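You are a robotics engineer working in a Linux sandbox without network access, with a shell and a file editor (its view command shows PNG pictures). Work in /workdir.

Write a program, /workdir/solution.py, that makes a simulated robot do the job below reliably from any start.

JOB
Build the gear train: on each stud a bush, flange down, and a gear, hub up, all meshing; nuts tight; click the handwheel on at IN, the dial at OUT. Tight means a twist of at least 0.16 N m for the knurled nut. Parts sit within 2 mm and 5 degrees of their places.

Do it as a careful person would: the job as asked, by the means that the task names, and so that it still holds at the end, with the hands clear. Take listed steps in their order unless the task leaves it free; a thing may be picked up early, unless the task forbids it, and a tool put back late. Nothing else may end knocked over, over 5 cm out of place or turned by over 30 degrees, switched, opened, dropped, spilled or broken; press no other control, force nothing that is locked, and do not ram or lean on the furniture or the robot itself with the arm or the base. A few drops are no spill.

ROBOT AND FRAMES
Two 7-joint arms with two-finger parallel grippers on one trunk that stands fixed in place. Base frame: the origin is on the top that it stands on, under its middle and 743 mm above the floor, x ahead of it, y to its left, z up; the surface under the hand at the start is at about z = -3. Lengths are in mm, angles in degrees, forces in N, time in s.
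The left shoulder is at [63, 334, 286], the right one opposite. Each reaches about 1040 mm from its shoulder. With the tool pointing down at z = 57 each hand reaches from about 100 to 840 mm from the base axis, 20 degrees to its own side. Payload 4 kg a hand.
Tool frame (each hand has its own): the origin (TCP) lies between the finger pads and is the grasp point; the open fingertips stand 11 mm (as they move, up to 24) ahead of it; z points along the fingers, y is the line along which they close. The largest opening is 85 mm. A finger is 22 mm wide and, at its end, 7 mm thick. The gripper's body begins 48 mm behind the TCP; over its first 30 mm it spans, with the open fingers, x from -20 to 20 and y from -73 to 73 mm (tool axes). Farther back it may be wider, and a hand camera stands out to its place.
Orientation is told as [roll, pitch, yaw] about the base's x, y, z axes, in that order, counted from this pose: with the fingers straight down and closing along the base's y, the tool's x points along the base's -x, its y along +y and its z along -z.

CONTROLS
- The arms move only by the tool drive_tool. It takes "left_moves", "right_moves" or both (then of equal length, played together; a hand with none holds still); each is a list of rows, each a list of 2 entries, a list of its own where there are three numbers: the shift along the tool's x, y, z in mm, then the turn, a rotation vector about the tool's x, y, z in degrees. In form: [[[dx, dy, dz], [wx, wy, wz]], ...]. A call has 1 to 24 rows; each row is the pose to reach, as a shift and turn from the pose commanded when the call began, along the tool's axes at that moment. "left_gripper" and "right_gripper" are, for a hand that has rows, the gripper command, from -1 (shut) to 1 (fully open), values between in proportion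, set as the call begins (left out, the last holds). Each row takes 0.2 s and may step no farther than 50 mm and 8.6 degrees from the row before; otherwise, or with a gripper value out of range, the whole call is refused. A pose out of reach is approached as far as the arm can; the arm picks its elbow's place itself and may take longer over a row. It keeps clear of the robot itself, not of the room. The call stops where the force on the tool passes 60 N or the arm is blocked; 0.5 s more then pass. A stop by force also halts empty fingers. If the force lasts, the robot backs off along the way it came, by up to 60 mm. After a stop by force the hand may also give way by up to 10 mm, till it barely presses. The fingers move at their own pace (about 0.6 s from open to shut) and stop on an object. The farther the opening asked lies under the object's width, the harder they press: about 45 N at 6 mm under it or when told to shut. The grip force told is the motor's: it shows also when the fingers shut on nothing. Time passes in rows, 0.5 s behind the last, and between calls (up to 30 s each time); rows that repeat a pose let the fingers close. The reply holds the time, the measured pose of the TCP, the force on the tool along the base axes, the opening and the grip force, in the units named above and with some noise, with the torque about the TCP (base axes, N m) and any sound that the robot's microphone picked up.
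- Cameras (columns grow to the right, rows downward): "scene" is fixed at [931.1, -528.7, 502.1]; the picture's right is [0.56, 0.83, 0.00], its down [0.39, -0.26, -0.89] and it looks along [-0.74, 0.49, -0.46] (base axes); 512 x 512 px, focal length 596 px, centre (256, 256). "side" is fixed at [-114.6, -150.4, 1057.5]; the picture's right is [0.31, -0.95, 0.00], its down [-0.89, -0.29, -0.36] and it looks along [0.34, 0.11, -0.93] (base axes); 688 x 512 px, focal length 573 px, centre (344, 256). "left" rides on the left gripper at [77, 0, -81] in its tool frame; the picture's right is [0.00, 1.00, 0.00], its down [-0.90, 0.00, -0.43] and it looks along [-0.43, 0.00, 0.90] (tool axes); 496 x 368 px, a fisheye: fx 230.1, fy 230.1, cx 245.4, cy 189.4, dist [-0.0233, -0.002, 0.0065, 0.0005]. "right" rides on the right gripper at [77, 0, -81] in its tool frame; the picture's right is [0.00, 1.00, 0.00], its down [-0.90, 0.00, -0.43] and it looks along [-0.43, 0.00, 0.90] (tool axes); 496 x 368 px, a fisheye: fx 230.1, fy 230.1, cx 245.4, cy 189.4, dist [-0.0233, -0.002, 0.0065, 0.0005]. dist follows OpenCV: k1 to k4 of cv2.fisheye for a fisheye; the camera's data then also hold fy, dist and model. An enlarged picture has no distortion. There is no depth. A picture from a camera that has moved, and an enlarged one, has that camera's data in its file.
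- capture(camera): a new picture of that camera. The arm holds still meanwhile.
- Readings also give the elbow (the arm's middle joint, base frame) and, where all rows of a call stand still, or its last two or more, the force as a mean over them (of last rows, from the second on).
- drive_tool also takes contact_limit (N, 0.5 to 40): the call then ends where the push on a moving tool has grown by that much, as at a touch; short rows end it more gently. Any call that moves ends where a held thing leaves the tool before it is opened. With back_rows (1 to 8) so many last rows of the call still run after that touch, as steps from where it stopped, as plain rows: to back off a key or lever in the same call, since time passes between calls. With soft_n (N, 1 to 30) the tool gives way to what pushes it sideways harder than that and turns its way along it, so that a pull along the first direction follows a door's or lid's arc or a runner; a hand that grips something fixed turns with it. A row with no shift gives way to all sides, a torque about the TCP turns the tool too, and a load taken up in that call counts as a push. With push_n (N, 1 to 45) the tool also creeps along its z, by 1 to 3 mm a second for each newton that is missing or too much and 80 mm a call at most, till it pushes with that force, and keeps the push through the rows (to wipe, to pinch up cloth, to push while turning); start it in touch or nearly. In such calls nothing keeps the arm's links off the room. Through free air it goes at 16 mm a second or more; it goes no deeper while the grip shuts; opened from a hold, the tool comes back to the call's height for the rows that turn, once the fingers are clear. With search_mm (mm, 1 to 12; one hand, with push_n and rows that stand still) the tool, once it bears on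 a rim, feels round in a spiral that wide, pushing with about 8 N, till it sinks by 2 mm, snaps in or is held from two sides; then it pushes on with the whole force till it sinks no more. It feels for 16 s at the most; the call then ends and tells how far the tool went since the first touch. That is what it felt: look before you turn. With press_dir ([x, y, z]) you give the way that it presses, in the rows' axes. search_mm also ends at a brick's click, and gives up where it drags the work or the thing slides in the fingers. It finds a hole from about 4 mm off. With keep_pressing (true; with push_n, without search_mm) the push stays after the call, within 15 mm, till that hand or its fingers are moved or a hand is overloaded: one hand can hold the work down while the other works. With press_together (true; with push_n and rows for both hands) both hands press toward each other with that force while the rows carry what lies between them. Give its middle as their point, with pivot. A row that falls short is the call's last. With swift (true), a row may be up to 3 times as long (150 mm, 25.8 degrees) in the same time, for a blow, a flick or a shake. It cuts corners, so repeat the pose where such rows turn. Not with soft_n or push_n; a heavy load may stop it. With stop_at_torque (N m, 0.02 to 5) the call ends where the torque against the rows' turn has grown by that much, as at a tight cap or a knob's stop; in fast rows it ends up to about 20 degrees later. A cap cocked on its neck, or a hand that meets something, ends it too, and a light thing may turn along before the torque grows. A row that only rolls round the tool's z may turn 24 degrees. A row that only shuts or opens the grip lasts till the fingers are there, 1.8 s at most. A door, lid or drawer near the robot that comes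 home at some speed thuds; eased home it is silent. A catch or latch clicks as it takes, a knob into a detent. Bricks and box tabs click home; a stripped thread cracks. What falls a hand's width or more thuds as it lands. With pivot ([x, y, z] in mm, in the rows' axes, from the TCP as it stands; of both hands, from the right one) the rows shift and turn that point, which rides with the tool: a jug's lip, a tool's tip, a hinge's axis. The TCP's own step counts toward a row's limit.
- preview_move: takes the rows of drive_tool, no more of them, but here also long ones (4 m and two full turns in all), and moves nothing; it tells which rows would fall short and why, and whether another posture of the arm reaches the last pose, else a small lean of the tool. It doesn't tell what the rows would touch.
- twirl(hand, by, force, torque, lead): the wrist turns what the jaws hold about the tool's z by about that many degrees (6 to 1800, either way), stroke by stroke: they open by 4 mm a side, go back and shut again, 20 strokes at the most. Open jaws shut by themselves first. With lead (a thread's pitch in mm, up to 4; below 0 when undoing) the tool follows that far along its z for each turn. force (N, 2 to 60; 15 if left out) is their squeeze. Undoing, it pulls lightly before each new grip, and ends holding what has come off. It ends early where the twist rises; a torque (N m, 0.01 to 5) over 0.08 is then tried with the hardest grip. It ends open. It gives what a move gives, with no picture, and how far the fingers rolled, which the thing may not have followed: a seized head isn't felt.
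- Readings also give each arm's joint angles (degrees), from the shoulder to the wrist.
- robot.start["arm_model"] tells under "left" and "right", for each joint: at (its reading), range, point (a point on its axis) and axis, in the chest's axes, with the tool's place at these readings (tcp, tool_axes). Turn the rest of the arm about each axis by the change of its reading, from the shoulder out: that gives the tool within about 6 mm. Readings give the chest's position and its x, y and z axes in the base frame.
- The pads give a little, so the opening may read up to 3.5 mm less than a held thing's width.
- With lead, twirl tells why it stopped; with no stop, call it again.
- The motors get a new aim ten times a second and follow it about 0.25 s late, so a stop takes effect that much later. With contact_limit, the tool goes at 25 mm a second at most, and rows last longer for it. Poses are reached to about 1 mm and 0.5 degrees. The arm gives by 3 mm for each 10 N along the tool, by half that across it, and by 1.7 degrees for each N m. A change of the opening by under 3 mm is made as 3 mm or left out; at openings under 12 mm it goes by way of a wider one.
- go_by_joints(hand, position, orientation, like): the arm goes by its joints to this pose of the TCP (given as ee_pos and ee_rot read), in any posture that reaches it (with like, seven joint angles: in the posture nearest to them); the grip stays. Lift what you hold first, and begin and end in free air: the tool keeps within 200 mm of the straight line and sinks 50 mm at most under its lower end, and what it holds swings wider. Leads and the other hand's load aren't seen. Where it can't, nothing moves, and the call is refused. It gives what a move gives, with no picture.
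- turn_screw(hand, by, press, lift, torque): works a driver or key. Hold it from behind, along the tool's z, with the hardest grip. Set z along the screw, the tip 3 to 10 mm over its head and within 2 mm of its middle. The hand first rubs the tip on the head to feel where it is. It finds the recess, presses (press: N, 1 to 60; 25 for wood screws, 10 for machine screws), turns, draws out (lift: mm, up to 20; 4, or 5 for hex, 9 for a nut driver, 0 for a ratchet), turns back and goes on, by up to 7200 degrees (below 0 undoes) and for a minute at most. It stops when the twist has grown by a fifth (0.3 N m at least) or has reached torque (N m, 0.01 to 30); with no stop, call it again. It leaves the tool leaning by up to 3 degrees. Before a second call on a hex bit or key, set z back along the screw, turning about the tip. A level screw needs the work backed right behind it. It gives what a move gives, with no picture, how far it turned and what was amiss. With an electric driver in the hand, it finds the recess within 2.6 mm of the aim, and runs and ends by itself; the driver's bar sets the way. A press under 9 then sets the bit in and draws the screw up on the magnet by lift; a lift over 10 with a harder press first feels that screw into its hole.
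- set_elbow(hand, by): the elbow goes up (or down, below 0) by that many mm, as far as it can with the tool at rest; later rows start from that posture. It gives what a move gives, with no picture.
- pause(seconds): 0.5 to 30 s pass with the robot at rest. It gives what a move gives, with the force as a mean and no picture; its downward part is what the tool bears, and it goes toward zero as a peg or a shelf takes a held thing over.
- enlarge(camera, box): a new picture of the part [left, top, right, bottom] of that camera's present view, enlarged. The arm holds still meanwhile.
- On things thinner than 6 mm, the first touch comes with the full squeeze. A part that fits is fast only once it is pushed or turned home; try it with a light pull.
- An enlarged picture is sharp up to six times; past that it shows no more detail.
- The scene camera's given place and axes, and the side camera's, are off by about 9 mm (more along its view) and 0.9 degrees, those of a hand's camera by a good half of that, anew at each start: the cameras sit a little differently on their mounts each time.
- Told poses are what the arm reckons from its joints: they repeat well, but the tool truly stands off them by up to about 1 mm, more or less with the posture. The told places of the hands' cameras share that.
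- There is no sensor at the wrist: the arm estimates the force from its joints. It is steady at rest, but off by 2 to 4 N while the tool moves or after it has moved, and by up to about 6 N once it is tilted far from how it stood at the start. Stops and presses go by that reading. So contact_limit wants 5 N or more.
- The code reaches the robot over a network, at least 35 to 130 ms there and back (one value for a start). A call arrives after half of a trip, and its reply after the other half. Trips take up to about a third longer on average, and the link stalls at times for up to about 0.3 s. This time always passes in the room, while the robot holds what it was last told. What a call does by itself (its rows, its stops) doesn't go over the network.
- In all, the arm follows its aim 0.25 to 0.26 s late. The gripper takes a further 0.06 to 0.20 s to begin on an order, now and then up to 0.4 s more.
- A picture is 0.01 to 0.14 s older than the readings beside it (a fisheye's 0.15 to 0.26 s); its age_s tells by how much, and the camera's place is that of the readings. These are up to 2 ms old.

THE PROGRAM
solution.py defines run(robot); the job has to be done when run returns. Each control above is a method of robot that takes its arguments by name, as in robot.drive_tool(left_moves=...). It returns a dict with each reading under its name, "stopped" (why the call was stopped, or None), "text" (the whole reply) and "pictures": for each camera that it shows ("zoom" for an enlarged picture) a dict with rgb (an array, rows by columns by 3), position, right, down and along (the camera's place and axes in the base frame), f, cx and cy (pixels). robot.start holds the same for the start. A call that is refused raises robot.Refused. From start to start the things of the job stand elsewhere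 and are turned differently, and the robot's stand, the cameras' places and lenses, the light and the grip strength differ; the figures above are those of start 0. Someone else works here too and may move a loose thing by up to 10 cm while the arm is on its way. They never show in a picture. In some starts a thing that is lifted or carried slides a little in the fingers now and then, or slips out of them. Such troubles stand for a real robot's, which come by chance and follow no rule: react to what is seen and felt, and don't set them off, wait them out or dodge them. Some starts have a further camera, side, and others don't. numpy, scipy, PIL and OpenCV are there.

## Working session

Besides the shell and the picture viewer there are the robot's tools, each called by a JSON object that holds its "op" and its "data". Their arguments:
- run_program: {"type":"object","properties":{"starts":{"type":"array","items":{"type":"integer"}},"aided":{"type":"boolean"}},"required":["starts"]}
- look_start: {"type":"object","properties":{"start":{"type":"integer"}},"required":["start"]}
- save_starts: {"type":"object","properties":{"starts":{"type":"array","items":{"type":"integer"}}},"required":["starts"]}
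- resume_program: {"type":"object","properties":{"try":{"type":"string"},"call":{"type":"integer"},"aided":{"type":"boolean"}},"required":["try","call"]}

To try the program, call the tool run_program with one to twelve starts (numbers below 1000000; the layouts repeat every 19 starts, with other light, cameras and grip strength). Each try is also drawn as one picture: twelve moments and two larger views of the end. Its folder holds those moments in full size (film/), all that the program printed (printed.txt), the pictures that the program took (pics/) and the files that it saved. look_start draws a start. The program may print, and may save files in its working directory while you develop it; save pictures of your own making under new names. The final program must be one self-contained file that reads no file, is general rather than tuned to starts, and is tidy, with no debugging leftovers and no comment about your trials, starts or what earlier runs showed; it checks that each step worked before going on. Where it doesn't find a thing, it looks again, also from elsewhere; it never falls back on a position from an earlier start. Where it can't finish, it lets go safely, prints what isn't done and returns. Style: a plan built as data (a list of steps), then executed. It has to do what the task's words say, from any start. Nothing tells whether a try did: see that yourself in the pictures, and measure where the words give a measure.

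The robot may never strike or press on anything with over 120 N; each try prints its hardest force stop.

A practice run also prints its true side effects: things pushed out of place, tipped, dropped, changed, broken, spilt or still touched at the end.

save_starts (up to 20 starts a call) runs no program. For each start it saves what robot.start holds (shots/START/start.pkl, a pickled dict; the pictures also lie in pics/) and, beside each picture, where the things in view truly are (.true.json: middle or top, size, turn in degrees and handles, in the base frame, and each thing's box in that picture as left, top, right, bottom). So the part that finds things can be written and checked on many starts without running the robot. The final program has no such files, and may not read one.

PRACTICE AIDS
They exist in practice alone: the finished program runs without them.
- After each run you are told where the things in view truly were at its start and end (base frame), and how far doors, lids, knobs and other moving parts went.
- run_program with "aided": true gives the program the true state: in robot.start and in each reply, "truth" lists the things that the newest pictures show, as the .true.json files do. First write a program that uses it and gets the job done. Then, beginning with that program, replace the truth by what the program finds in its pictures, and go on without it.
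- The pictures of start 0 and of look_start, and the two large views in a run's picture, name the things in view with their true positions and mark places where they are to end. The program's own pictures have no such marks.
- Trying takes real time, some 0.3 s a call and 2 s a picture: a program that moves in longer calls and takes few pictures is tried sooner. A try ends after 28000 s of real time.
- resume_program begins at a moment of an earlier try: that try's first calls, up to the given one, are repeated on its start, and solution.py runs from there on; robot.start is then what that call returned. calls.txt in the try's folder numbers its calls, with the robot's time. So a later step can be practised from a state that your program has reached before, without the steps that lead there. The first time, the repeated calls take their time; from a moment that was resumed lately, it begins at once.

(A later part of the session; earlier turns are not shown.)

```bash
cd /workdir && cat src/b_arm.py src/c_room.py src/d_view.py
```

```text
# ---------------------------------------------------------------- arm model

# Spheres that cover a stretched arm: joints before it, sideways, height over the shoulder, radius.
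ARM_SPHERES = np.array([
    (0, 0, -250, 56), (0, 0, -200, 56), (0, 0, -150, 54), (0, 0, -100, 54), (1, -14, -50, 56),
    (1, -22, 0, 56), (2, 34, 0, 56), (2, 42, 65, 52), (2, 28, 130, 54), (2, 12, 185, 54),
    (3, 12, 240, 54), (3, 28, 295, 54), (3, 42, 355, 52), (3, 34, 421, 56), (4, -24, 421, 56),
    (4, -32, 480, 48), (4, -20, 535, 46), (4, -4, 585, 44), (5, 0, 635, 44), (5, 16, 685, 44),
    (5, 24, 735, 46), (6, -26, 735, 46), (6, -18, 785, 44), (6, 0, 830, 44)], float)
COLUMN = 6      # so many of them stand over the arm's foot
FOREARM = 17    # from this one on they can meet that column
# Spheres that cover the gripper's body and the cameras, in the tool frame.
HAND_SPHERES = np.array([
    (0, 0, -175, 46), (0, 0, -140, 45), (0, 0, -108, 43), (0, -18, -68, 24), (0, 18, -68, 24),
    (52, -26, -160, 27), (52, 26, -160, 27), (84, 0, -96, 27), (-40, 0, -115, 24)], float)


def fingertip(opening):
    """How far the fingertips stand ahead of the TCP."""
    return float(np.interp(opening, [0, 15, 30, 45, 60, 72, 85],
                           [24.3, 24.0, 23.0, 21.2, 18.3, 15.2, 11.0]))


def finger_spheres(opening):
    tip, y = fingertip(opening), opening / 2
    one = np.array([
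        (-7, y + 3.5, tip - 4, 5), (7, y + 3.5, tip - 4, 5), (0, y + 3.5, tip - 20, 11.5),
        (0, y + 10, tip - 42, 16), (0, 30 + 0.55 * y, tip - 64, 20), (0, 46, -80, 22)])
    return np.vstack([one, one * [1, -1, 1, 1]])


class Arm:
    """Kinematics of one arm, for whole batches of postures at a time."""

    def __init__(self, name, model, chest):
        self.name = name
        self.low, self.high = np.array(model["range"]).T
        points = np.vstack([model["point"], model["tcp"]]) + chest
        axes = unit(np.vstack([model["axis"], model["tool_axes"]]))
        for j, angle in enumerate(model["at"]):
            back = turn(-angle * axes[j])
            points[j + 1:] = (points[j + 1:] - points[j]) @ back.T + points[j]
            axes[j + 1:] = axes[j + 1:] @ back.T
        self.points, self.tcp = points[:7], points[7]
        self.axes, self.hand = axes[:7], Rotation.from_matrix(axes[7:].T).as_matrix()
        self.shoulder = np.r_[points[0, :2], points[1, 2]]
        self.lengths = np.diff(points[[1, 3, 5, 7], 2])
        side = np.sign(self.shoulder[1])
        self.body = self.shoulder + ARM_SPHERES[:, :3] * [0, side, 1]

    def links(self, q):
        """Turn and shift of the foot and each link, away from the stretched arm."""
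        q = np.atleast_2d(q)
        turns, shifts = [np.tile(np.eye(3), (len(q), 1, 1))], [np.zeros((len(q), 3))]
        for j in range(7):
            step = turn(q[:, j, None] * self.axes[j])
            shifts.append(shifts[-1] + apply(turns[-1], self.points[j] - step @ self.points[j]))
            turns.append(turns[-1] @ step)
        return np.stack(turns, 1), np.stack(shifts, 1)

    def tool(self, q):
        turns, shifts = self.links(q)
        return turns[:, 7] @ self.tcp + shifts[:, 7], turns[:, 7] @ self.hand

    def spheres(self, q, opening, load=None):
        """Centres and radii of the spheres that cover the arm and, if given, its load."""
        turns, shifts = self.links(q)
        link = ARM_SPHERES[:, 0].astype(int)
        hand = np.vstack([HAND_SPHERES, finger_spheres(opening)] + ([] if load is None else [load]))
        stretched = hand[:, :3] @ self.hand.T + self.tcp
        centres = [apply(turns[:, link], self.body) + shifts[:, link],
                   stretched @ turns[:, 7].transpose(0, 2, 1) + shifts[:, 7:]]
        return np.concatenate(centres, 1), np.r_[ARM_SPHERES[:, 3], hand[:, 3]]

    def slack(self, q):
        """How far the nearest joint is from its stop."""
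        return np.minimum(q - self.low, self.high - q).min(-1)

    def follow(self, q, places, axes, rounds=5):
        """The postures next to q that give these tool poses, and which of them do."""
        q = np.array(q, float, ndmin=2)
        for _ in range(rounds):
            turns, shifts = self.links(q)
            tcp = turns[:, 7] @ self.tcp + shifts[:, 7]
            twist = turn_vector(axes @ (turns[:, 7] @ self.hand).transpose(0, 2, 1))
            miss = np.hstack([places - tcp, 300 * np.radians(twist)])
            spin = apply(turns[:, :7], self.axes)
            lever = tcp[:, None] - apply(turns[:, :7], self.points) - shifts[:, :7]
            rates = np.concatenate([np.cross(spin, lever), 300 * spin], 2)
            normal = rates.transpose(0, 2, 1) @ rates + 30 * np.eye(6)
            q += np.clip(np.degrees(rates @ np.linalg.solve(normal, miss[..., None]))[..., 0], -25, 25)
        return q, (np.linalg.norm(miss, axis=1) < 1) & (self.slack(q) > 2)

    def postures(self, places, axes, swivels=(0, -25, 25, -50, 50, -75, 75)):
        """All kinds of postures for a batch of tool poses, and the pose that each one serves."""
        upper, fore, hand = self.lengths
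        reach = places - hand * axes[:, :, 2] - self.shoulder
        span = np.linalg.norm(reach, axis=1)
        index, swivel = combinations(np.flatnonzero((span > 240) & (span < upper + fore - 3)),
                                     np.radians(swivels))
        if not len(index):
            return np.zeros((0, 7)), index
        reach, span = reach[index], span[index, None]
        along = reach / span
        level = unit(np.cross(along, UP))
        out = np.cos(swivel)[:, None] * np.cross(level, along) + np.sin(swivel)[:, None] * level
        cosine = (upper ** 2 + span ** 2 - fore ** 2) / (2 * upper * span)
        first = cosine * along + np.sqrt(1 - cosine ** 2) * out
        second = unit(reach - upper * first)
        hinge = unit(np.cross(first, second))
        bend = np.degrees(np.arccos(np.sum(first * second, 1, keepdims=True)))
        forearm = np.stack([np.cross(hinge, second), hinge, second], 1)
        shoulders = self.ball_joint(np.stack([np.cross(hinge, first), hinge, first], 2))
        wrists = self.ball_joint(forearm @ axes[index] @ self.hand.T)
        q = np.vstack([np.hstack([s, bend, w]) for s in shoulders for w in wrists])
        q, index = q * np.sign(self.axes.sum(1)), np.tile(index, 4)
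        keep = self.slack(q) > 0
        if not keep.any():
            return q[keep], index[keep]
        q, good = self.follow(q[keep], places[index[keep]], axes[index[keep]], 4)
        return q[good], index[keep][good]

    @staticmethod
    def ball_joint(m):
        """Both sets of z, y, z angles that make up these turns."""
        a = np.arctan2(m[:, 1, 2], m[:, 0, 2])
        rest = np.cos(a)[:, None] * m[:, 1] - np.sin(a)[:, None] * m[:, 0]
        one = np.degrees([a, np.arccos(np.clip(m[:, 2, 2], -1, 1)), np.arctan2(rest[:, 0], rest[:, 1])]).T
        return one, (one * [1, -1, 1] + [0, 180, 0]) % 360 - 180


# ---------------------------------------------------------------- obstacles and paths

@dataclass
class Solid:
    """A box whose edges along its third axis are rounded; fully rounded, it is a cylinder."""
    centre: tuple
    half: tuple
    rounding: float = 0.0
    axes: np.ndarray = field(default_factory=lambda: np.eye(3))

    def distance(self, points):
        over = np.abs((points - self.centre) @ self.axes) - self.half
        flat = self.corner(over[..., 0] + self.rounding, over[..., 1] + self.rounding)
        return self.corner(flat - self.rounding, over[..., 2])

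    @staticmethod
    def corner(a, b):
        return np.hypot(np.maximum(a, 0), np.maximum(b, 0)) + np.minimum(np.maximum(a, b), 0)


# The robot's mast (foot, neck, plate, boss, pole, head) and the plates under its arms.
TRUNK = [Solid((0, 0, 20), (53, 53, 30), 53), Solid((0, 0, 65), (40, 40, 22), 40),
         Solid((-18, 0, 98), (97, 34, 16), 12), Solid((-76, 0, 104), (39, 39, 22), 39),
         Solid((-78, 0, 420), (20, 20, 325), 20, turn([0, -14.2, 0])),
         Solid((-135, 0, 790), (70, 75, 100), 20),
         Solid((60, 330, -3), (52, 52, 6)), Solid((60, -330, -3), (52, 52, 6))]
MAST_SPHERES = np.array([(0, 0, 20, 60), (0, 0, 65, 45), (-135, 0, 790, 110)]
                        + [(x, 0, 100, 40) for x in (-78, -40, 0, 30, 55)]
                        + [(-0.253 * z, 0, 112 + z, 22) for z in range(0, 620, 20)])


def sphere_gaps(centres, radii, others, other_radii):
    """For each posture of a batch, the least gap between two sets of spheres."""
    squares = (np.sum(centres ** 2, -1)[..., None] + np.sum(others ** 2, -1)[..., None, :]
               - 2 * centres @ np.swapaxes(others, -1, -2))
    return (np.sqrt(np.maximum(squares, 0)) - radii[:, None] - other_radii).min((-2, -1))


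def between(a, b, step=2.5):
    return np.linspace(a, b, int(np.abs(b - a).max() / step) + 2)


def find_path(arm, start, goal, gaps, rng, wanted=25.0):
    """Joint waypoints from start to goal along which gaps(postures) stays wide enough."""
    ends = np.array([start, goal])
    at_ends = gaps(ends)

    def free(q):
        away = np.linalg.norm(q[:, None] - ends, axis=-1)
        return gaps(q) > np.minimum((at_ends - 2 + 0.25 * away).min(1), wanted)

    def grow(tree, aim):
        nodes, parents = tree
        near = int(np.argmin(np.linalg.norm(np.array(nodes) - aim, axis=1)))
        steps = between(nodes[near], aim)[1:]
        clear = free(steps)
        count = len(steps) if clear.all() else int(np.argmin(clear) * 0.8)
        if count:
            nodes.append(steps[count - 1])
            parents.append(near)
        return count > 0, clear.all()

    def branch(tree):
        chain = [len(tree[0]) - 1]
        while chain[-1]:
            chain.append(tree[1][chain[-1]])
        return [tree[0][i] for i in chain]

    if free(between(start, goal)).all():
        return [start, goal]
    trees = ([start], [0]), ([goal], [0])
    for attempt in range(700):
        own, other = trees[attempt % 2], trees[1 - attempt % 2]
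        aim = start + rng.random(7) * (goal - start) + rng.normal(0, 12 + attempt / 10, 7)
        if grow(own, np.clip(aim, arm.low + 5, arm.high - 5))[0] and grow(other, own[0][-1])[1]:
            break
    else:
        return None
    path = branch(trees[0])[::-1] + branch(trees[1])[1:]
    for _ in range(60):
        i, j = np.sort(rng.integers(0, len(path) - 1, 2))
        a, b = (path[k] + rng.random() * (path[k + 1] - path[k]) for k in (i, j))
        if i < j and free(between(a, b)).all():
            path = path[:i + 1] + [a, b] + path[j + 1:]
    short = [0]
    while short[-1] < len(path) - 1:
        short.append(next(j for j in range(len(path) - 1, short[-1], -1)
                          if j == short[-1] + 1 or free(between(path[short[-1]], path[j])).all()))
    return [path[i] for i in short]


def gentle_legs(arm, a, b):
    """Splits a joint move till the tool neither swings wide nor sinks on any leg."""
    places = arm.tool(np.linspace(a, b, 15))[0]
    swing = np.linalg.norm(places - np.linspace(places[0], places[-1], 15), axis=1).max()
    if swing < 170 and places[:, 2].min() > places[[0, -1], 2].min() - 35:
        return [b]
    return gentle_legs(arm, a, (a + b) / 2) + gentle_legs(arm, (a + b) / 2, b)


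# ---------------------------------------------------------------- pictures

class View:
    """A picture and its camera. The mount is a shift and a turn that correct the told place."""

    def __init__(self, picture, mount=None):
        self.rgb = np.asarray(picture["rgb"], np.float32)
        self.size = np.array(self.rgb.shape[1::-1])
        self.f = np.array([picture["f"], picture.get("fy", picture["f"])])
        self.centre = np.array([picture["cx"], picture["cy"]])
        self.lens = np.r_[1, picture["dist"]][::-1] if picture.get("model") == "fisheye" else None
        told = np.column_stack([picture["right"], picture["down"], picture["along"]])
        self.told = np.array(picture["position"], float), Rotation.from_matrix(told).as_matrix()
        self.remount(np.zeros(6) if mount is None else mount)

    def remount(self, mount):
        self.place = self.told[0] + self.told[1] @ mount[:3]
        self.axes = self.told[1] @ turn(mount[3:6])
        return self

    def pixels(self, points):
        local = (np.asarray(points, float) - self.place) @ self.axes
        if self.lens is None:
            return self.centre + self.f * local[..., :2] / np.maximum(local[..., 2:], 1e-3)
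        angle = np.arctan2(np.hypot(local[..., :1], local[..., 1:2]), local[..., 2:])
        return self.centre + self.f * unit(local[..., :2]) * angle * np.polyval(self.lens, angle ** 2)

    def shows(self, points, border=0):
        pixels = self.pixels(points)
        inside = ((pixels >= border) & (pixels < self.size - 1 - border)).all(-1)
        return inside & (unit(points - self.place) @ self.axes[:, 2] > 0.5)

    def colours(self, points):
        return sample(self.rgb, self.pixels(points))


def sample(image, pixels):
    """The image's values at an array of pixel places."""
    flat = np.asarray(pixels, np.float32).reshape(-1, np.atleast_2d(pixels).shape[-2], 2)
    values = cv2.remap(image, flat, None, cv2.INTER_LINEAR, borderMode=cv2.BORDER_REPLICATE)
    return values.reshape(pixels.shape[:-1] + image.shape[2:])


def level_grid(centre, reach, step):
    """Points on a level square about the centre; x grows along a row, y along a column."""
    line = np.arange(-round(reach / step), round(reach / step) + 1) * step
    x, y = np.meshgrid(line, line)
    return np.asarray(centre, float) + np.dstack([x, y, np.zeros_like(x)])


def tint(rgb, a, b):
    """How much colour channel a outweighs channel b, from -1 to 1."""
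    return (rgb[..., a] - rgb[..., b]) / (rgb[..., a] + rgb[..., b] + 10)


def peak(values):
    return np.unravel_index(np.argmax(values), values.shape)
```

```bash
cd /workdir && cat src/e_board.py src/f_fit.py
```

```text
# ---------------------------------------------------------------- finding the board

def board_pattern(yaw, step):
    """How green and how bright the board is, seen from above, with IN to OUT along the yaw."""
    xy = (level_grid([0, 0, 0], 185, step) @ turn(yaw * UP))[..., :2]
    plate, plinth, around = ((np.abs(xy) < half).all(-1)
                             for half in (PLATE_HALF, PLINTH_HALF, PLINTH_HALF + 20))
    labels = np.any([(np.abs(xy - middle) < half).all(-1) for middle, half in LABELS], 0)
    green = np.select([labels, plate, plinth, around], [0, 1, -1, -0.7])
    bright = 4 * (labels - plate * labels.sum() / plate.sum())
    return np.float32(np.dstack([green, bright]) / np.abs(green).sum())


def board_scores(view, grid, seen, yaws):
    """How well the board fits the picture for each yaw and each point of the grid."""
    rgb = view.colours(grid)
    green, light = tint(rgb, 1, 0), np.log(rgb.sum(-1) + 10)
    lit = seen & (light >= np.percentile(light[seen], 60))
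    marks = np.dstack([np.tanh((green - np.median(green[lit]) - 0.09) / 0.04),
                       np.clip(2 * (light - np.median(light[lit])) + 0.7, -1, 1)])
    marks = np.float32(marks * seen[..., None])
    step = apart(grid[0, 0], grid[0, 1])
    return np.array([sum(cv2.filter2D(marks[..., i], -1, pattern[..., i], borderType=cv2.BORDER_CONSTANT)
                         for i in range(2)) for pattern in (board_pattern(yaw, step) for yaw in yaws)])


# ---------------------------------------------------------------- fitting round shapes

def outline(shape, foot, axis, eye, count=72):
    """Points on the shape's edges that show from the eye, from its foot, and their directions."""
    sight = eye - foot
    across = unit(np.cross(axis, sight + [1e-3, 2e-3, 0]))
    angles = np.linspace(0, 2 * np.pi, count, endpoint=False)[:, None]
    spokes = np.cos(angles) * across + np.sin(angles) * np.cross(axis, across)
    points = [radius * spokes + height * axis for radius, height in shape.rings]
    directions = [np.cross(axis, spokes)] * len(points)
    slant = np.linalg.norm(np.cross(axis, unit(sight)))
    for (radius, low, high), side in itertools.product(shape.drums, (-1, 1)):
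        heights = np.linspace(low, high, int((high - low) * slant * count / (6 * radius)) + 2)[1:-1]
        points.append(side * radius * across + heights[:, None] * axis)
        directions.append(np.tile(axis, (len(heights), 1)))
    points, directions = np.vstack(points), np.vstack(directions)
    rays = points[:, None] + unit(sight - points)[:, None] * np.geomspace(0.7, 45, 24)[:, None]
    height, radial = rays @ axis, np.linalg.norm(np.cross(rays, axis), axis=-1)
    shown = np.ones(len(points), bool)
    for radius, low, high in shape.drums:
        shown &= ~((radial < radius - 0.02) & (height > low) & (height < high)).any(1)
    return points[shown], directions[shown]


def in_picture(view, points, directions):
    """Pixel places of edge points and the normals of the edges there."""
    pixels = view.pixels(points)
    along = unit(view.pixels(points + 0.1 * directions) - pixels)
    return pixels, along[:, ::-1] * [1, -1]


def magnification(view, place):
    """Pixels to the mm at a place, along the picture's less stretched direction."""
    across = unit(np.cross(place - view.place, view.axes[:, 2] + [1e-3, 0, 0]))
    return float(np.linalg.norm(view.pixels(place + across) - view.pixels(place)))


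def slopes(view, blur):
    """Products of the colour gradients (xx, yy, xy); a step to twice the light gives about 0.5."""
    image = cv2.GaussianBlur(np.log(view.rgb + 25), (0, 0), blur)
    gx, gy = (cv2.Sobel(image, cv2.CV_32F, *order) * (2.5 * blur / 8) for order in ((1, 0), (0, 1)))
    return np.dstack([(gx * gx).mean(2), (gy * gy).mean(2), (gx * gy).mean(2)]).astype(np.float32)


def across_edge(products, normals):
    x, y = normals[..., 0], normals[..., 1]
    return products[..., 0] * x * x + products[..., 1] * y * y + 2 * products[..., 2] * x * y


def agreement(products, normals):
    """1 where a clear edge runs as expected, -1 where it runs across, 0 where there is none."""
    total = products[..., 0] + products[..., 1]
    return (2 * across_edge(products, normals) - total) / (total + 0.07 ** 2)


def best_foot(view, shape, feet, axis=UP, blur=0.2):
    """The one among these feet at which the shape fits the picture best, and its score."""
    feet = feet.reshape(-1, 3)
    middle = feet.mean(0)
    products = slopes(view, max(1.0, blur * magnification(view, middle)))
    points, directions = outline(shape, middle, axis, view.place, 40)
    normals = in_picture(view, middle + points, directions)[1]
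    scores = agreement(sample(products, view.pixels(feet[:, None] + points)), normals).mean(1)
    best = np.argmax(scores * view.shows(feet + points.mean(0)))
    return feet[best], float(scores[best])


def match(view, shape, foot, reach, axis=UP):
    """Fits the shape by a level shift within the reach."""
    step = max(0.3, 1 / magnification(view, foot), reach / 40)
    return best_foot(view, shape, level_grid(foot, reach, step), axis, 0.8 * step)


def match_along(view, shape, foot, axis, low, high):
    """Fits the shape by a shift along its axis, with a little play across the line of sight."""
    along, aside = combinations(np.arange(low, high, 0.25), np.arange(-1.6, 1.7, 0.2))
    across = unit(np.cross(axis, view.place - foot))
    return best_foot(view, shape, foot + np.c_[along] * axis + np.c_[aside] * across, axis)


def refine(view, shape, foot, axis=UP, sink=0.01, tilt=0.01):
    """Pulls the outline onto the edges next to it; the foot's height and the axis may give by
    about sink and tilt. Returns foot, axis and the share of the outline that lies on edges."""
    scale = magnification(view, foot)
    products = slopes(view, max(1.0, 0.13 * scale))
    pivot = shape.rings[0][1] * axis
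    spread = np.array([5, 5, sink, tilt, tilt, tilt])
    change = np.zeros(6)

    def moved(points, by):
        return foot + by[:3] + pivot + (points - pivot) @ turn(by[3:]).T

    points, directions = outline(shape, foot, axis, view.place)
    for reach in (0.8, 0.5, 0.35):
        pixels, normals = in_picture(view, moved(points, change), directions @ turn(change[3:]).T)
        offsets = np.linspace(-1, 1, 41) * max(reach * scale, 2)
        strips = sample(products, pixels[:, None] + offsets[:, None] * normals[:, None])
        strength = ndimage.gaussian_filter1d(across_edge(strips, normals[:, None]), 2, axis=1)
        best = strength.argmax(1)
        trust = agreement(strips[np.arange(len(best)), best], normals).clip(0) * (best % 40 > 0)
        edges = pixels + offsets[best, None] * normals

        def misses(by):
            return np.sum((view.pixels(moved(points, by)) - edges) * normals, 1) / scale

        change = least_squares(lambda by: np.r_[trust * misses(by) / 0.12, np.tile(by / spread, 9) / 3],
                               change, loss="soft_l1", x_scale=np.minimum(spread, 1)).x
    share = np.mean((trust > 0.25) & (np.abs(misses(change)) < max(0.25, 1 / scale)))
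    return moved(np.zeros(3), change), turn(change[3:]) @ axis, float(share)
```

```bash
cd /workdir && cat src/g_cell.py
```

```text
# ---------------------------------------------------------------- the robot in its room

@dataclass(eq=False)
class Part:
    shape: Shape
    foot: np.ndarray
    axis: np.ndarray = field(default_factory=UP.copy)
    mark: np.ndarray = field(default_factory=lambda: np.zeros(3))   # toward a tooth or the knob
    stud: int = None                                                # where it is fitted

    def carried(self, place, axes):
        return Part(self.shape, place + axes @ self.foot, axes @ self.axis, axes @ self.mark)

    def upright(self):
        return self.axis[2] > 0.99

    def middle(self):
        return self.foot + self.axis * self.shape.tiers[-1][2] / 2

    def bottom(self):
        return self.foot[2] - self.shape.depth(self.axis[2])

    def solids(self):
        shape = self.shape
        if not self.upright():
            size = np.hypot(shape.radius, shape.height / 2)
            return [Solid(self.middle(), (size,) * 3, size)]
        tiers = [(shape.width / 2, shape.height), (shape.radius, shape.drums[0][1])]
        return [Solid(self.foot + UP * top / 2, (r, r, top / 2), r) for r, top in tiers]


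@dataclass
class Way:
    """A way in for one hand: tool poses and postures, from free air to the work."""
    cost: float
    hand: "Hand"
    opening: float
    places: np.ndarray
    axes: np.ndarray
    postures: np.ndarray


class Hand:
    """One arm with its gripper and camera."""

    def __init__(self, name, robot, readings):
        self.name, self.robot, self.readings = name, robot, readings
        self.arm = Arm(name, readings["arm_model"][name], readings["chest position"])
        self.aim = self.pose()
        self.lens = View(readings["pictures"][name])
        self.eye = self.aim[1].T @ (self.lens.place - self.aim[0]), self.aim[1].T @ self.lens.axes
        self.mount = np.zeros(6)
        self.studs = None       # their feet, as this arm reckons places
        self.load = None        # the held part, in the tool frame
        self.way_out = []       # places that lead back to free air
        self.settled = True

    def reading(self, what):
        return np.array(self.readings[f"{self.name}_{what}"], float)

    def joints(self):
        return self.reading("joint angles")

    def width(self):
        return float(self.reading("width"))

    def pose(self):
        axes = Rotation.from_euler("xyz", self.reading("ee_rot"), degrees=True).as_matrix()
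        return self.reading("ee_pos"), axes @ POINTING_DOWN

    def held(self):
        return self.load.carried(*self.pose())

    def hold(self, part):
        place, axes = self.pose()
        self.load = part.carried(-place @ axes, axes.T)

    def level(self):
        """How high the held part's foot is above the plate."""
        return self.held().foot[2] - self.studs[0, 2]

    def spheres(self, q=None, opening=None):
        load = self.load and [np.r_[self.load.middle(), self.load.shape.radius + 2]]
        return self.arm.spheres(self.joints() if q is None else q, opening or self.width(), load)

    def act(self, control, **arguments):
        """Runs a control that moves the arm and notes where it has ended."""
        reply = getattr(self.robot, control)(**arguments)
        self.readings.update(reply)
        self.aim, self.settled = self.pose(), False
        if self.load and ("left the tool" in str(reply["stopped"]) or self.width() < 0.4 * self.load.shape.width):
            part, self.load = self.held(), None
            self.grip(part.shape.width + 12)
            raise Dropped(part)
        return reply

    def swing(self, q):
        (place,), (axes,) = self.arm.tool(q)
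        angles = Rotation.from_matrix(axes @ POINTING_DOWN).as_euler("xyz", degrees=True)
        reply = self.act("go_by_joints", hand=self.name, position=place.tolist(),
                         orientation=angles.tolist(), like=q.tolist())
        if reply["stopped"]:
            raise Trouble(reply["stopped"])
        self.aim = place, axes

    def rows(self, place, axes, step):
        shift, twist = (place - self.aim[0]) @ self.aim[1], turn_vector(self.aim[1].T @ axes)
        count = min(int(max(np.linalg.norm(shift) / step, np.linalg.norm(twist) / 7)) + 1, 24)
        return [[(shift * k / count).tolist(), (twist * k / count).tolist()] for k in range(1, count + 1)]

    def glide(self, place, axes=None, step=25, opening=None, **manner):
        """Moves the tool in a straight line."""
        start, axes = self.aim[0], self.aim[1] if axes is None else axes
        manner[f"{self.name}_moves"] = self.rows(place, axes, step)
        if opening is not None:
            manner[f"{self.name}_gripper"] = float(np.clip(opening / 42.5 - 1, -1, 1))
        reply = self.act("drive_tool", **manner)
        if not reply["stopped"] and "push_n" not in manner:
            self.aim = place, axes
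        elif "on the row's line" in str(reply["stopped"]):
            line = unit(place - start)
            self.aim = start + line * (line @ (self.aim[0] - start)), axes
        return reply

    def can_glide(self, places, axes):
        rows = [self.rows(place, turned, np.inf)[-1] for place, turned in zip(places, axes)]
        return "fall short" not in self.robot.preview_move(**{f"{self.name}_moves": rows})["text"]

    def grip(self, opening):
        return self.glide(self.aim[0], opening=opening)

    def withdraw(self):
        while self.way_out:
            self.glide(self.way_out.pop(0))

    def settle(self):
        if not self.settled:
            self.readings.update(self.robot.pause(seconds=0.5))
            self.settled = True

    def outlook(self, place, axes):
        """The camera as it stands with the tool at this pose."""
        self.lens.told = place + axes @ self.eye[0], axes @ self.eye[1]
        return self.lens.remount(self.mount)

    def look(self):
        self.settle()
        return View(self.robot.capture(camera=self.name)["pictures"][self.name], self.mount)

    def close_up(self, place, reach):
        """An enlarged picture of what lies within the reach of a place."""
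        self.settle()
        lens = self.outlook(*self.pose())
        if not lens.shows(place):
            raise Trouble("the place to look at is out of the camera's view")
        half = int(np.clip(reach * lens.f[0] / np.linalg.norm(place - lens.place), 36, 180))
        u, v = np.clip(lens.pixels(place), half, lens.size - half).astype(int).tolist()
        reply = self.robot.enlarge(camera=self.name, box=[u - half, v - half, u + half, v + half])
        return View(reply["pictures"]["zoom"], self.mount)


class Cell:
    """What is known of the bench and the things on it, and safe travel among them."""

    CRUISE = 85     # on their travels the arms stay this far above the bench, plus a margin

    def __init__(self, robot):
        self.robot = robot
        readings = dict(robot.start)
        self.hands = [Hand(name, robot, readings) for name in ("left", "right")]
        self.middle, self.yaw = None, None      # of the bench top, where the board is fixed
        self.parts = []
        self.last_seen = None                   # where a part went missing
        self.train = None                       # the gear for each stud
        self.attempt = 0                        # at the present step
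        self.rng = np.random.default_rng(0)

    def whim(self, count):
        """Chance costs, so that another attempt goes about it in another way."""
        return self.rng.uniform(0, 25 * self.attempt, count)

    def fitted(self, shape, stud):
        return next((part for part in self.parts if part.shape is shape and part.stud == stud), None)

    def expect_below(self, part):
        """Notes where a part that has left the fingers is to be looked for first."""
        spans = apart(self.hands[0].studs, part.foot)
        if spans.min() < 5:
            self.parts.append(Part(part.shape, part.foot, stud=int(spans.argmin())))
        else:
            self.last_seen = part.foot

    def other(self, hand):
        return self.hands[hand is self.hands[0]]

    def on_bench(self, points):
        """Places in the bench's frame: x from IN to OUT, y toward the wall behind it."""
        return (points - self.middle) @ turn(self.yaw * UP)

    def bench_solid(self, centre, half):
        axes = turn(self.yaw * UP)
        return Solid(self.middle + axes @ centre, half, 0, axes)

    def board(self):
        return self.bench_solid([0, 0, 0], np.r_[PLINTH_HALF, PLATE_HEIGHT])

    def gaps(self, hand, q, opening=None, things=None, alone=False):
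        """The least gap to anything for each posture. Given the things on the bench to keep clear
        of, the hand may go low; if alone, the other arm is taken to make way."""
        centres, radii = hand.spheres(q, opening)
        others, other_radii = self.other(hand).spheres()
        if alone:
            others, other_radii = others[:, :COLUMN], other_radii[:COLUMN]
            others[..., :2] = others[0, 0, :2]
        wrist = len(ARM_SPHERES) - 1
        gaps = [sphere_gaps(centres[:, FOREARM:], radii[FOREARM:], centres[:, :COLUMN], radii[:COLUMN]),
                sphere_gaps(centres[:, wrist:], radii[wrist:], centres[:, COLUMN:14], radii[COLUMN:14])]
        centres, radii = centres[:, COLUMN:], radii[COLUMN:]
        gaps.append(sphere_gaps(centres, radii, others, other_radii))
        local = self.on_bench(centres)
        room = [BENCH_HALF[1] + 30 - local[..., 1], BENCH_HALF[0] + 110 + local[..., 0],
                self.bench_solid([1250, 0, 0], (500, 600, 250)).distance(centres)]
        room += [solid.distance(centres) for solid in TRUNK]
        gaps.append((np.min(room, 0) - radii).min(1))
        heights = local[..., 2] - radii
        if things is None:
            return np.min(gaps + [heights.min(1) - self.CRUISE], 0)
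        low = slice(wrist - COLUMN, -1 if hand.load else None)
        gaps += [heights[:, :low.start].min(1) - 45, (heights + 50 * (radii < 15))[:, low].min(1)]
        gaps += [2 * (solid.distance(centres[:, low]) - radii[low]).min(1) for solid in things]
        return np.min(gaps, 0)

    def things_near(self, places, skip=()):
        parts = [part for part in self.parts if part not in skip and apart(part.foot, places).min() < 260]
        return [self.board()] + [solid for part in parts for solid in part.solids()]

    def ways(self, hand, places, axes, costs, opening=None, things=None):
        """The clear ones among candidate rows of tool poses, each in its best postures."""
        axes = np.broadcast_to(axes if axes.ndim == 4 else axes[:, None], places.shape + (3,))
        q, index = hand.arm.postures(places[:, -1], axes[:, -1])
        postures, gaps = np.zeros((len(q), 0, 7)), np.full(len(q), 60.0)
        for k in reversed(range(places.shape[1])):
            if not len(q):
                return []
            q, good = hand.arm.follow(q, places[index, k], axes[index, k])
            gaps = np.minimum(gaps, self.gaps(hand, q, opening, things if k else None, alone=True))
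            keep = good & (gaps > 2)
            q, index, gaps = q[keep], index[keep], gaps[keep]
            postures = np.concatenate([q[:, None], postures[keep]], 1)
        costs = (np.broadcast_to(costs, len(places))[index] + 900 / (gaps + 3)
                 + 300 / hand.arm.slack(postures).min(1) + np.abs(postures[:, -1, 1]) / 8
                 + np.linalg.norm(q - hand.joints(), axis=1) / 10)
        return [Way(costs[i], hand, opening, places[index[i]], axes[index[i]], postures[i])
                for i in np.argsort(costs)[:60]]

    def hidden(self, view, points, hand=None, q=None, margin=0.0):
        """Which points the robot hides from a camera, with one arm in posture q if given."""
        bodies = [each.spheres(q if each is hand else None) for each in self.hands]
        centres = np.vstack([body[0][0] for body in bodies] + [MAST_SPHERES[:, :3]]) - view.place
        radii = np.concatenate([body[1] for body in bodies] + [MAST_SPHERES[:, 3]])
        ranges = np.linalg.norm(centres, axis=1)
        ahead = ranges > radii + 8
        along = unit(points - view.place) @ centres[ahead].T
        reach = np.linalg.norm(points - view.place, axis=-1, keepdims=True)
        nearest = np.clip(along, 0, reach)
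        misses = ranges[ahead] ** 2 - 2 * nearest * along + nearest ** 2
        return (misses < (radii + margin * ranges)[ahead] ** 2).any(-1)

    def travel(self, hand, goal):
        """Takes the arm to a posture, if there is a path."""
        path = find_path(hand.arm, hand.joints(), goal, lambda q: self.gaps(hand, q), self.rng)
        try:
            for a, b in itertools.pairwise(path or []):
                for q in gentle_legs(hand.arm, a, b):
                    hand.swing(q)
        except self.robot.Refused:
            note("refused leg", hand.name, hand.joints(), q, hand.arm.tool([hand.joints(), q])[0].ravel(), self.gaps(hand, between(hand.joints(), q)).min())
            return False
        return path is not None

    def make_room(self, hand, postures, wanted=70):
        """Parks the other arm if it stands too near these postures or the path to them."""
        idle = self.other(hand)
        path = between(hand.joints(), postures[0], 15)

        def room(q, postures):
            centres, radii = hand.spheres(postures)
            return sphere_gaps(*idle.spheres(q), np.vstack(centres), np.tile(radii, len(centres)))

        if room(idle.joints(), postures) > wanted and room(idle.joints(), path) > wanted / 2:
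            return
        q = np.column_stack(combinations(np.arange(-165, 166, 15), [-25, 0, 25, 50], [0], [45, 90, 120],
                                         [0], [0], [idle.joints()[6]])).astype(float)
        q[:, 5] = np.minimum(180 - q[:, 1] - q[:, 3], 110)
        q = q[self.gaps(idle, q) > 15]
        costs = (np.linalg.norm(q - idle.joints(), axis=1) / 5 + self.whim(len(q))
                 - np.interp(room(q, postures), [-100, 30, wanted, 250], [-2600, 0, 100, 200])
                 - np.minimum(room(q, path), 250) / 2
                 - np.minimum(apart(idle.arm.tool(q)[0], self.middle), 600) / 4)
        for i in np.argsort(costs)[:4]:
            if self.travel(idle, q[i]):
                return

    def enter(self, ways, what):
        """Travels to the start of the best way that the robot can follow, and returns it."""
        tried = []
        for way in sorted(ways, key=lambda way: way.cost):
            hand = way.hand
            if len(tried) == 8:
                break
            if any(old.hand is hand and np.abs(old.postures - way.postures).max() < 20 for old in tried):
                continue
            tried.append(way)
            self.make_room(hand, way.postures)
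            if self.gaps(hand, way.postures, things=[]).min() < 0 or not self.travel(hand, way.postures[0]):
                continue
            if len(way.places) == 1 or hand.can_glide(way.places[1:], way.axes[1:]):
                return way
        raise Trouble(f"no clear way to {what}")
```

```bash
cd /workdir && cat src/h_see.py
```

```text
# ---------------------------------------------------------------- looking

def find_board(cell):
    """Finds the board, and with it the bench, in the pictures of all cameras."""
    grid, yaws = level_grid([350, 0, PLATE_HEIGHT - 5], 500, 5), np.arange(0.0, 360, 5)
    votes = 0
    for camera in cell.robot.start["pictures"]:
        view = View(cell.robot.capture(camera=camera)["pictures"][camera])
        scores = board_scores(view, grid, view.shows(grid) & ~cell.hidden(view, grid), yaws).clip(0)
        weight = 0.1 if view.lens is None else 0.5
        votes = votes + ndimage.maximum_filter(scores, (1, 5, 5)) ** 2 + weight * scores ** 2
    best = peak(votes)
    if votes[best] < 0.9:
        for hand in cell.hands:
            hand.glide(hand.aim[0] + [-30, 0, 60], turn([0, 12, 0]) @ hand.aim[1])
        raise Trouble("the board is not in sight")
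    cell.middle, cell.yaw = grid[best[1:]] - PLATE_HEIGHT * UP, yaws[best[0]]


def view_poses(hand, target, yaws, leans, distances):
    """Tool poses that put the target in the middle of the hand's picture."""
    axes = tool_axes(yaws, leans)
    return target - apply(axes, hand.eye[0] + distances[:, None] * hand.eye[1][:, 2]), axes


def variety(turns):
    """How much a set of tool orientations differs, in its three main directions."""
    offsets = np.vstack(turns - np.mean(turns, 0))
    return np.linalg.eigvalsh(offsets.T @ offsets)


def face_board(cell, hand, earlier, distance, aside):
    """Looks at the board: first from above, then from where it differs most from earlier looks."""
    yaws, leans, distances = combinations(np.arange(0, 360, 30), [0, 25, 50], [190, 240, 320])
    places, axes = view_poses(hand, cell.middle + 55 * UP + aside * heading(cell.yaw),
                              cell.yaw + yaws, leans, distances)
    costs = np.abs(distances - distance) / 2
    if earlier:
        costs -= [150 * np.log(variety(earlier + [one]) + 0.03) @ [1, 0.3, 0.3] for one in axes]
    else:
        costs += 2 * np.abs(leans - 25) + 80 * np.abs(heading(yaws)[:, 0])
    row = cell.middle + 55 * UP + np.linspace(-100, 100, 9)[:, None] * heading(cell.yaw)
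    ways = cell.ways(hand, places[:, None], axes, costs)
    for way in ways:
        lens = hand.outlook(way.places[0], way.axes[0])
        way.cost += 15 * cell.hidden(lens, row, hand, way.postures[0], 0.04).sum()
    return cell.enter(ways, "look at the board").axes[0]


def square_up(cell, view):
    """Corrects the board's place by a picture from above."""
    grid, yaws = level_grid(cell.middle + PLATE_HEIGHT * UP, 220, 2), cell.yaw + np.arange(-6, 6.5, 0.5)
    scores = board_scores(view, grid, view.shows(grid), yaws)
    best = peak(scores)
    if scores[best] < 0.5:
        raise Trouble("the board does not show from above")
    cell.middle, cell.yaw = grid[best[1:]] - PLATE_HEIGHT * UP, yaws[best[0]]


def rough_studs(cell, view):
    """The studs' feet, from the brightest spots of steel on the plate."""
    grid = level_grid(cell.middle + (PLATE_HEIGHT + 30) * UP, 130, 1)
    rgb, local = view.colours(grid), cell.on_bench(grid)
    steel = np.log(rgb[..., 0] + rgb[..., 2] + 20)
    spots = ndimage.gaussian_filter(steel, 2) - ndimage.gaussian_filter(steel, 6)
    spots *= (np.abs(local[..., 0]) < 108) & (np.abs(local[..., 1] - 10) < 33)
    tops = []
    for _ in STUDS:
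        tops.append(grid[peak(spots)])
        spots[apart(grid, tops[-1]) < 26] = 0
    return np.array(sorted(tops, key=lambda top: cell.on_bench(top)[0])) - 30 * UP


def adjust(sightings, feet):
    """The camera mount and stud feet that fit all sightings, and how far each sighting is off."""
    def unpack(values):
        return np.c_[values[7:].reshape(-1, 2), np.full(len(feet), values[6])]

    def misses(values):
        tops = unpack(values) + [stud.height * UP for stud in STUDS]
        return np.array([(view.remount(values[:6]).pixels(tops[k]) - pixel) / scale
                         for k, view, pixel, scale in sightings])

    start = np.r_[np.zeros(6), feet[0, 2], feet[:, :2].ravel()]
    spread = np.r_[[4] * 3, [0.4] * 3, 6, [20] * 2 * len(feet)]
    values = least_squares(lambda v: np.r_[misses(v).ravel() / 0.25, (v - start) / spread],
                           start, loss="soft_l1", f_scale=2).x
    return values[:6], unpack(values), np.linalg.norm(misses(values), axis=1)


def measure_studs(cell, side):
    """Sights the studs from several sides, which also tells how the camera sits on its mount."""
    hand, sightings, sides = cell.hands[side], [], []
    for stance in ((320, 0), (190, 0), (190, -70), (240, 70), (190, -70), (190, 70), (190, 0)):
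        sides.append(face_board(cell, hand, sides, *stance))
        if len(sides) == 1:
            overview = hand.close_up(cell.middle + PLATE_HEIGHT * UP, 170)
            square_up(cell, overview)
            known = cell.other(hand).studs
            feet = rough_studs(cell, overview) if known is None else known
        reach = 14 if len(sightings) < 8 else 7
        for k, (stud, foot) in enumerate(zip(STUDS, feet)):
            top, lens = foot + stud.height * UP, hand.outlook(*hand.pose())
            if not lens.shows(top, 20) or cell.hidden(lens, top, margin=0.03):
                continue
            view = hand.close_up(top, 25)
            foot, score = match(view, stud, foot, reach)
            foot, _, share = refine(view, stud, foot)
            if score > 0.4 and share > 0.45:
                sightings.append((k, view, view.pixels(foot + stud.height * UP), magnification(view, top)))
        if sightings:
            hand.mount, feet, misses = adjust(sightings, feet)
    good = [sighting for sighting, miss in zip(sightings, misses) if miss < 1] if sightings else []
    if np.bincount([k for k, *_ in good], minlength=len(STUDS)).min() < 3 or variety(sides)[0] < 0.15:
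        hand.mount = np.zeros(6)
        raise Trouble("the studs were not seen well enough")
    hand.mount, hand.studs, misses = adjust(good, feet)
    cell.middle[2] = hand.studs[0, 2] - PLATE_HEIGHT
    square_up(cell, overview.remount(hand.mount))
    note("calibrated", variety(sides), hand.name, hand.mount, hand.studs.ravel(), apart(hand.studs[1:], hand.studs[:-1]), len(sightings), len(good), misses.mean(), misses.max())


def choose_gears(cell):
    """Gears mesh where the studs stand apart by the sum of the pitch radii and a little play."""
    studs = np.mean([hand.studs for hand in cell.hands], 0)
    spans = apart(studs[1:], studs[:-1]) - 0.6

    def misfit(train):
        return np.abs([a.teeth + b.teeth for a, b in itertools.pairwise(train)] - spans).max()

    cell.train = min(itertools.permutations(GEARS), key=misfit)
    if misfit(cell.train) > 1.5:
        raise Trouble("no order of the gears fits the studs")


def open_bench(cell, points):
    """Which points lie over the bench top where a loose part can be."""
    local = np.abs(cell.on_bench(points))[..., :2]
    taken = (local < PLINTH_HALF + 7).all(-1) | (local < (170, 16)).all(-1)
    for solid in (TRUNK[0], *TRUNK[-2:]):
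        taken |= solid.distance(points * [1, 1, 0]) < 8
    return (local < BENCH_HALF - 12).all(-1) & ~taken


def blemishes(cell, view):
    """A grid over the bench, and how much each point stands out from the bare top (-1: unseen)."""
    grid = level_grid(np.r_[view.place[:2], cell.middle[2] + 10], 520, 2.5)
    seen = view.shows(grid, 8) & open_bench(cell, grid) & (unit(view.place - grid)[..., 2] > 0.62)
    seen[seen] = ~cell.hidden(view, grid[seen], margin=0.015)
    if not seen.any():
        return grid, np.full(seen.shape, -1.0)
    rgb = view.colours(grid)
    marks = np.dstack([np.log(rgb.sum(-1) + 30) / 0.3, tint(rgb, 0, 1) / 0.05, tint(rgb, 1, 2) / 0.06])
    coarse = np.where(seen[..., None], marks, np.nan)[::6, ::6]
    patches = np.lib.stride_tricks.sliding_window_view(
        np.pad(coarse, ((5, 5), (5, 5), (0, 0)), constant_values=np.nan), (11, 11), (0, 1))
    bare = np.ma.median(np.ma.masked_invalid(patches.reshape(coarse.shape + (-1,))), -1)
    bare = np.where(np.ma.getmaskarray(bare), np.median(marks[seen], 0), bare.data)
    odd = marks - cv2.resize(np.float32(bare), seen.shape)
    odd = np.minimum(np.linalg.norm(odd, axis=-1), 3) * seen
    return grid, np.where(seen, ndimage.gaussian_filter(odd, 2), -1)


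def vantage(cell, hands, spots, weights, height):
    """Takes a camera to where it looks down on the most of the spots; tells which those are."""
    count, ways = 150, []
    for hand in hands:
        targets = spots[cell.rng.choice(len(spots), count, p=weights / weights.sum())]
        targets = targets + cell.rng.normal(0, height / 6, (count, 3)) * [1, 1, 0]
        places, axes = view_poses(hand, targets, cell.rng.uniform(-180, 180, count),
                                  cell.rng.uniform(0, 35, count), cell.rng.uniform(0.8, 1.1, count) * height)
        ways += cell.ways(hand, places[:, None], axes, cell.rng.uniform(0, 60, count))

    def covered(hand, place, axes, q):
        lens = hand.outlook(place, axes)
        return (lens.shows(spots, 25) & (unit(lens.place - spots)[:, 2] > 0.7)
                & ~cell.hidden(lens, spots, hand, q, 0.05))

    for way in ways:
        share = weights[covered(way.hand, way.places[0], way.axes[0], way.postures[0])].sum() / weights.sum()
        way.cost = way.cost / 4 - 400 * share
    hand = cell.enter(ways, "look over the bench").hand
    return hand, covered(hand, *hand.pose(), None)


def survey(cell, around=None, spread=350, height=450, looks=14):
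    """Looks over the bench, from one place after another, till the whole kit is accounted for."""
    spots = level_grid(cell.middle + 10 * UP, 760, 20).reshape(-1, 3)
    spots = spots[open_bench(cell, spots)]
    weights = 1 / (1 + (apart(spots, cell.middle if around is None else around) / spread) ** 6)
    for _ in range(looks):
        if not missing(cell):
            return
        hand, covered = vantage(cell, [hand for hand in cell.hands if not hand.load], spots, weights, height)
        weights[covered] *= 0.02
        spot_parts(cell, hand)


def missing(cell):
    shapes = list(KIT)
    for part in cell.parts + [hand.load for hand in cell.hands if hand.load]:
        if part.shape in shapes:
            shapes.remove(part.shape)
    return shapes


def toothing(view, shape, foot):
    """How strongly teeth show where this gear would have the far half of its rim."""
    angles = bearing(foot - view.place) + np.linspace(-90, 90, 6 * shape.teeth, endpoint=False)
    rim = np.log(view.colours(foot + 8.3 * UP + (shape.teeth - 1) * heading(angles)) + 25)
    rim -= ndimage.uniform_filter1d(rim, 12, axis=0)
    beat = np.exp(1j * shape.teeth * np.radians(angles))[:, None]
    return np.median(np.linalg.norm(ndimage.uniform_filter1d(rim * beat, 24, axis=0), axis=1))


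def find_mark(view, shape, foot):
    """The direction of a gear's tooth or of the handwheel's knob."""
    if shape is HANDWHEEL:
        return unit(best_foot(view, KNOB, foot + KNOB_CIRCLE * heading(np.arange(360)), blur=0.6)[0] - foot)
    if not shape.teeth:
        return np.zeros(3)
    angles = np.linspace(0, 360, 24 * shape.teeth, endpoint=False)
    tips = np.log(view.colours(foot + 9 * UP + (shape.teeth + 0.8) * heading(angles)) + 25)
    edges = np.linalg.norm(np.roll(tips, 1, 0) - np.roll(tips, -1, 0), axis=1)
    edges /= ndimage.uniform_filter1d(edges, 48, mode="wrap") + 0.03
    return heading(np.angle(edges @ np.exp(1j * shape.teeth * np.radians(angles)), deg=True) / shape.teeth)


def recognise(view, place, reach):
    """The shape that best fits a part standing near the place: its foot, score and share."""
    kinds = [BUSH, GEARS[0], NUT, HANDWHEEL, DIAL]
    fits = [match(view, shape, place, reach) for shape in kinds]
    shape, (foot, score) = max(zip(kinds, fits), key=lambda pair: pair[1][1])
    foot, _, share = refine(view, shape, foot)
    if shape.teeth:
        shape = max(GEARS, key=lambda gear: toothing(view, gear, foot))
    note("recognise", shape.name, foot, np.array([f[1] for f in fits]), share); keep("cand", view, place=place, foot=foot)
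    return shape, foot, score, share


def spot_parts(cell, hand):
    """Notes the parts that the hand's camera shows, and forgets those that are gone."""
    grid, odd = blemishes(cell, hand.look())
    for part in list(cell.parts):
        there = apart(grid, part.foot) < part.shape.radius + 16
        if there.any() and 0 <= odd[there].min() and odd[there].max() < 0.6:
            cell.parts.remove(part)
        odd[there] = 0
    for _ in range(25):
        place = grid[peak(odd)]
        if odd.max() < 0.9:
            return
        shape, foot, score, share = recognise(hand.close_up(place, 70), place - 10 * UP, 24)
        part = Part(shape, foot) if score > 0.5 and score + share > 1.05 else None
        odd[apart(grid, place) < (14 if part else 30)] = 0
        if part:
            odd[apart(grid, part.foot) < part.shape.radius + 16] = 0
            if open_bench(cell, part.foot) and all(apart(part.foot, old.foot) > 15 for old in cell.parts):
                cell.parts.append(part)


def walk_round(cell, place):
    """Close views of a place, from sides as far apart as the arms allow."""
    views, sights = [], [-0.9 * UP]
    yaws, leans, distances = combinations(np.arange(0, 360, 20), [-25, -10, 10, 45, 60], [230, 300])
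    for _ in range(4):
        ways = []
        for hand in cell.hands:
            places, axes = view_poses(hand, place, yaws, leans, distances)
            likeness = np.max(axes @ hand.eye[1][:, 2] @ np.transpose(sights), 1)
            for way in cell.ways(hand, places[:, None], axes, 900 * likeness + cell.rng.uniform(0, 40, len(yaws))):
                if not cell.hidden(hand.outlook(way.places[0], way.axes[0]), place, hand, way.postures[0], 0.06):
                    ways.append(way)
        views.append(cell.enter(ways, "look at a part from the side").hand.close_up(place, 80))
        sights.append(unit(place - views[-1].place))
    return views
```

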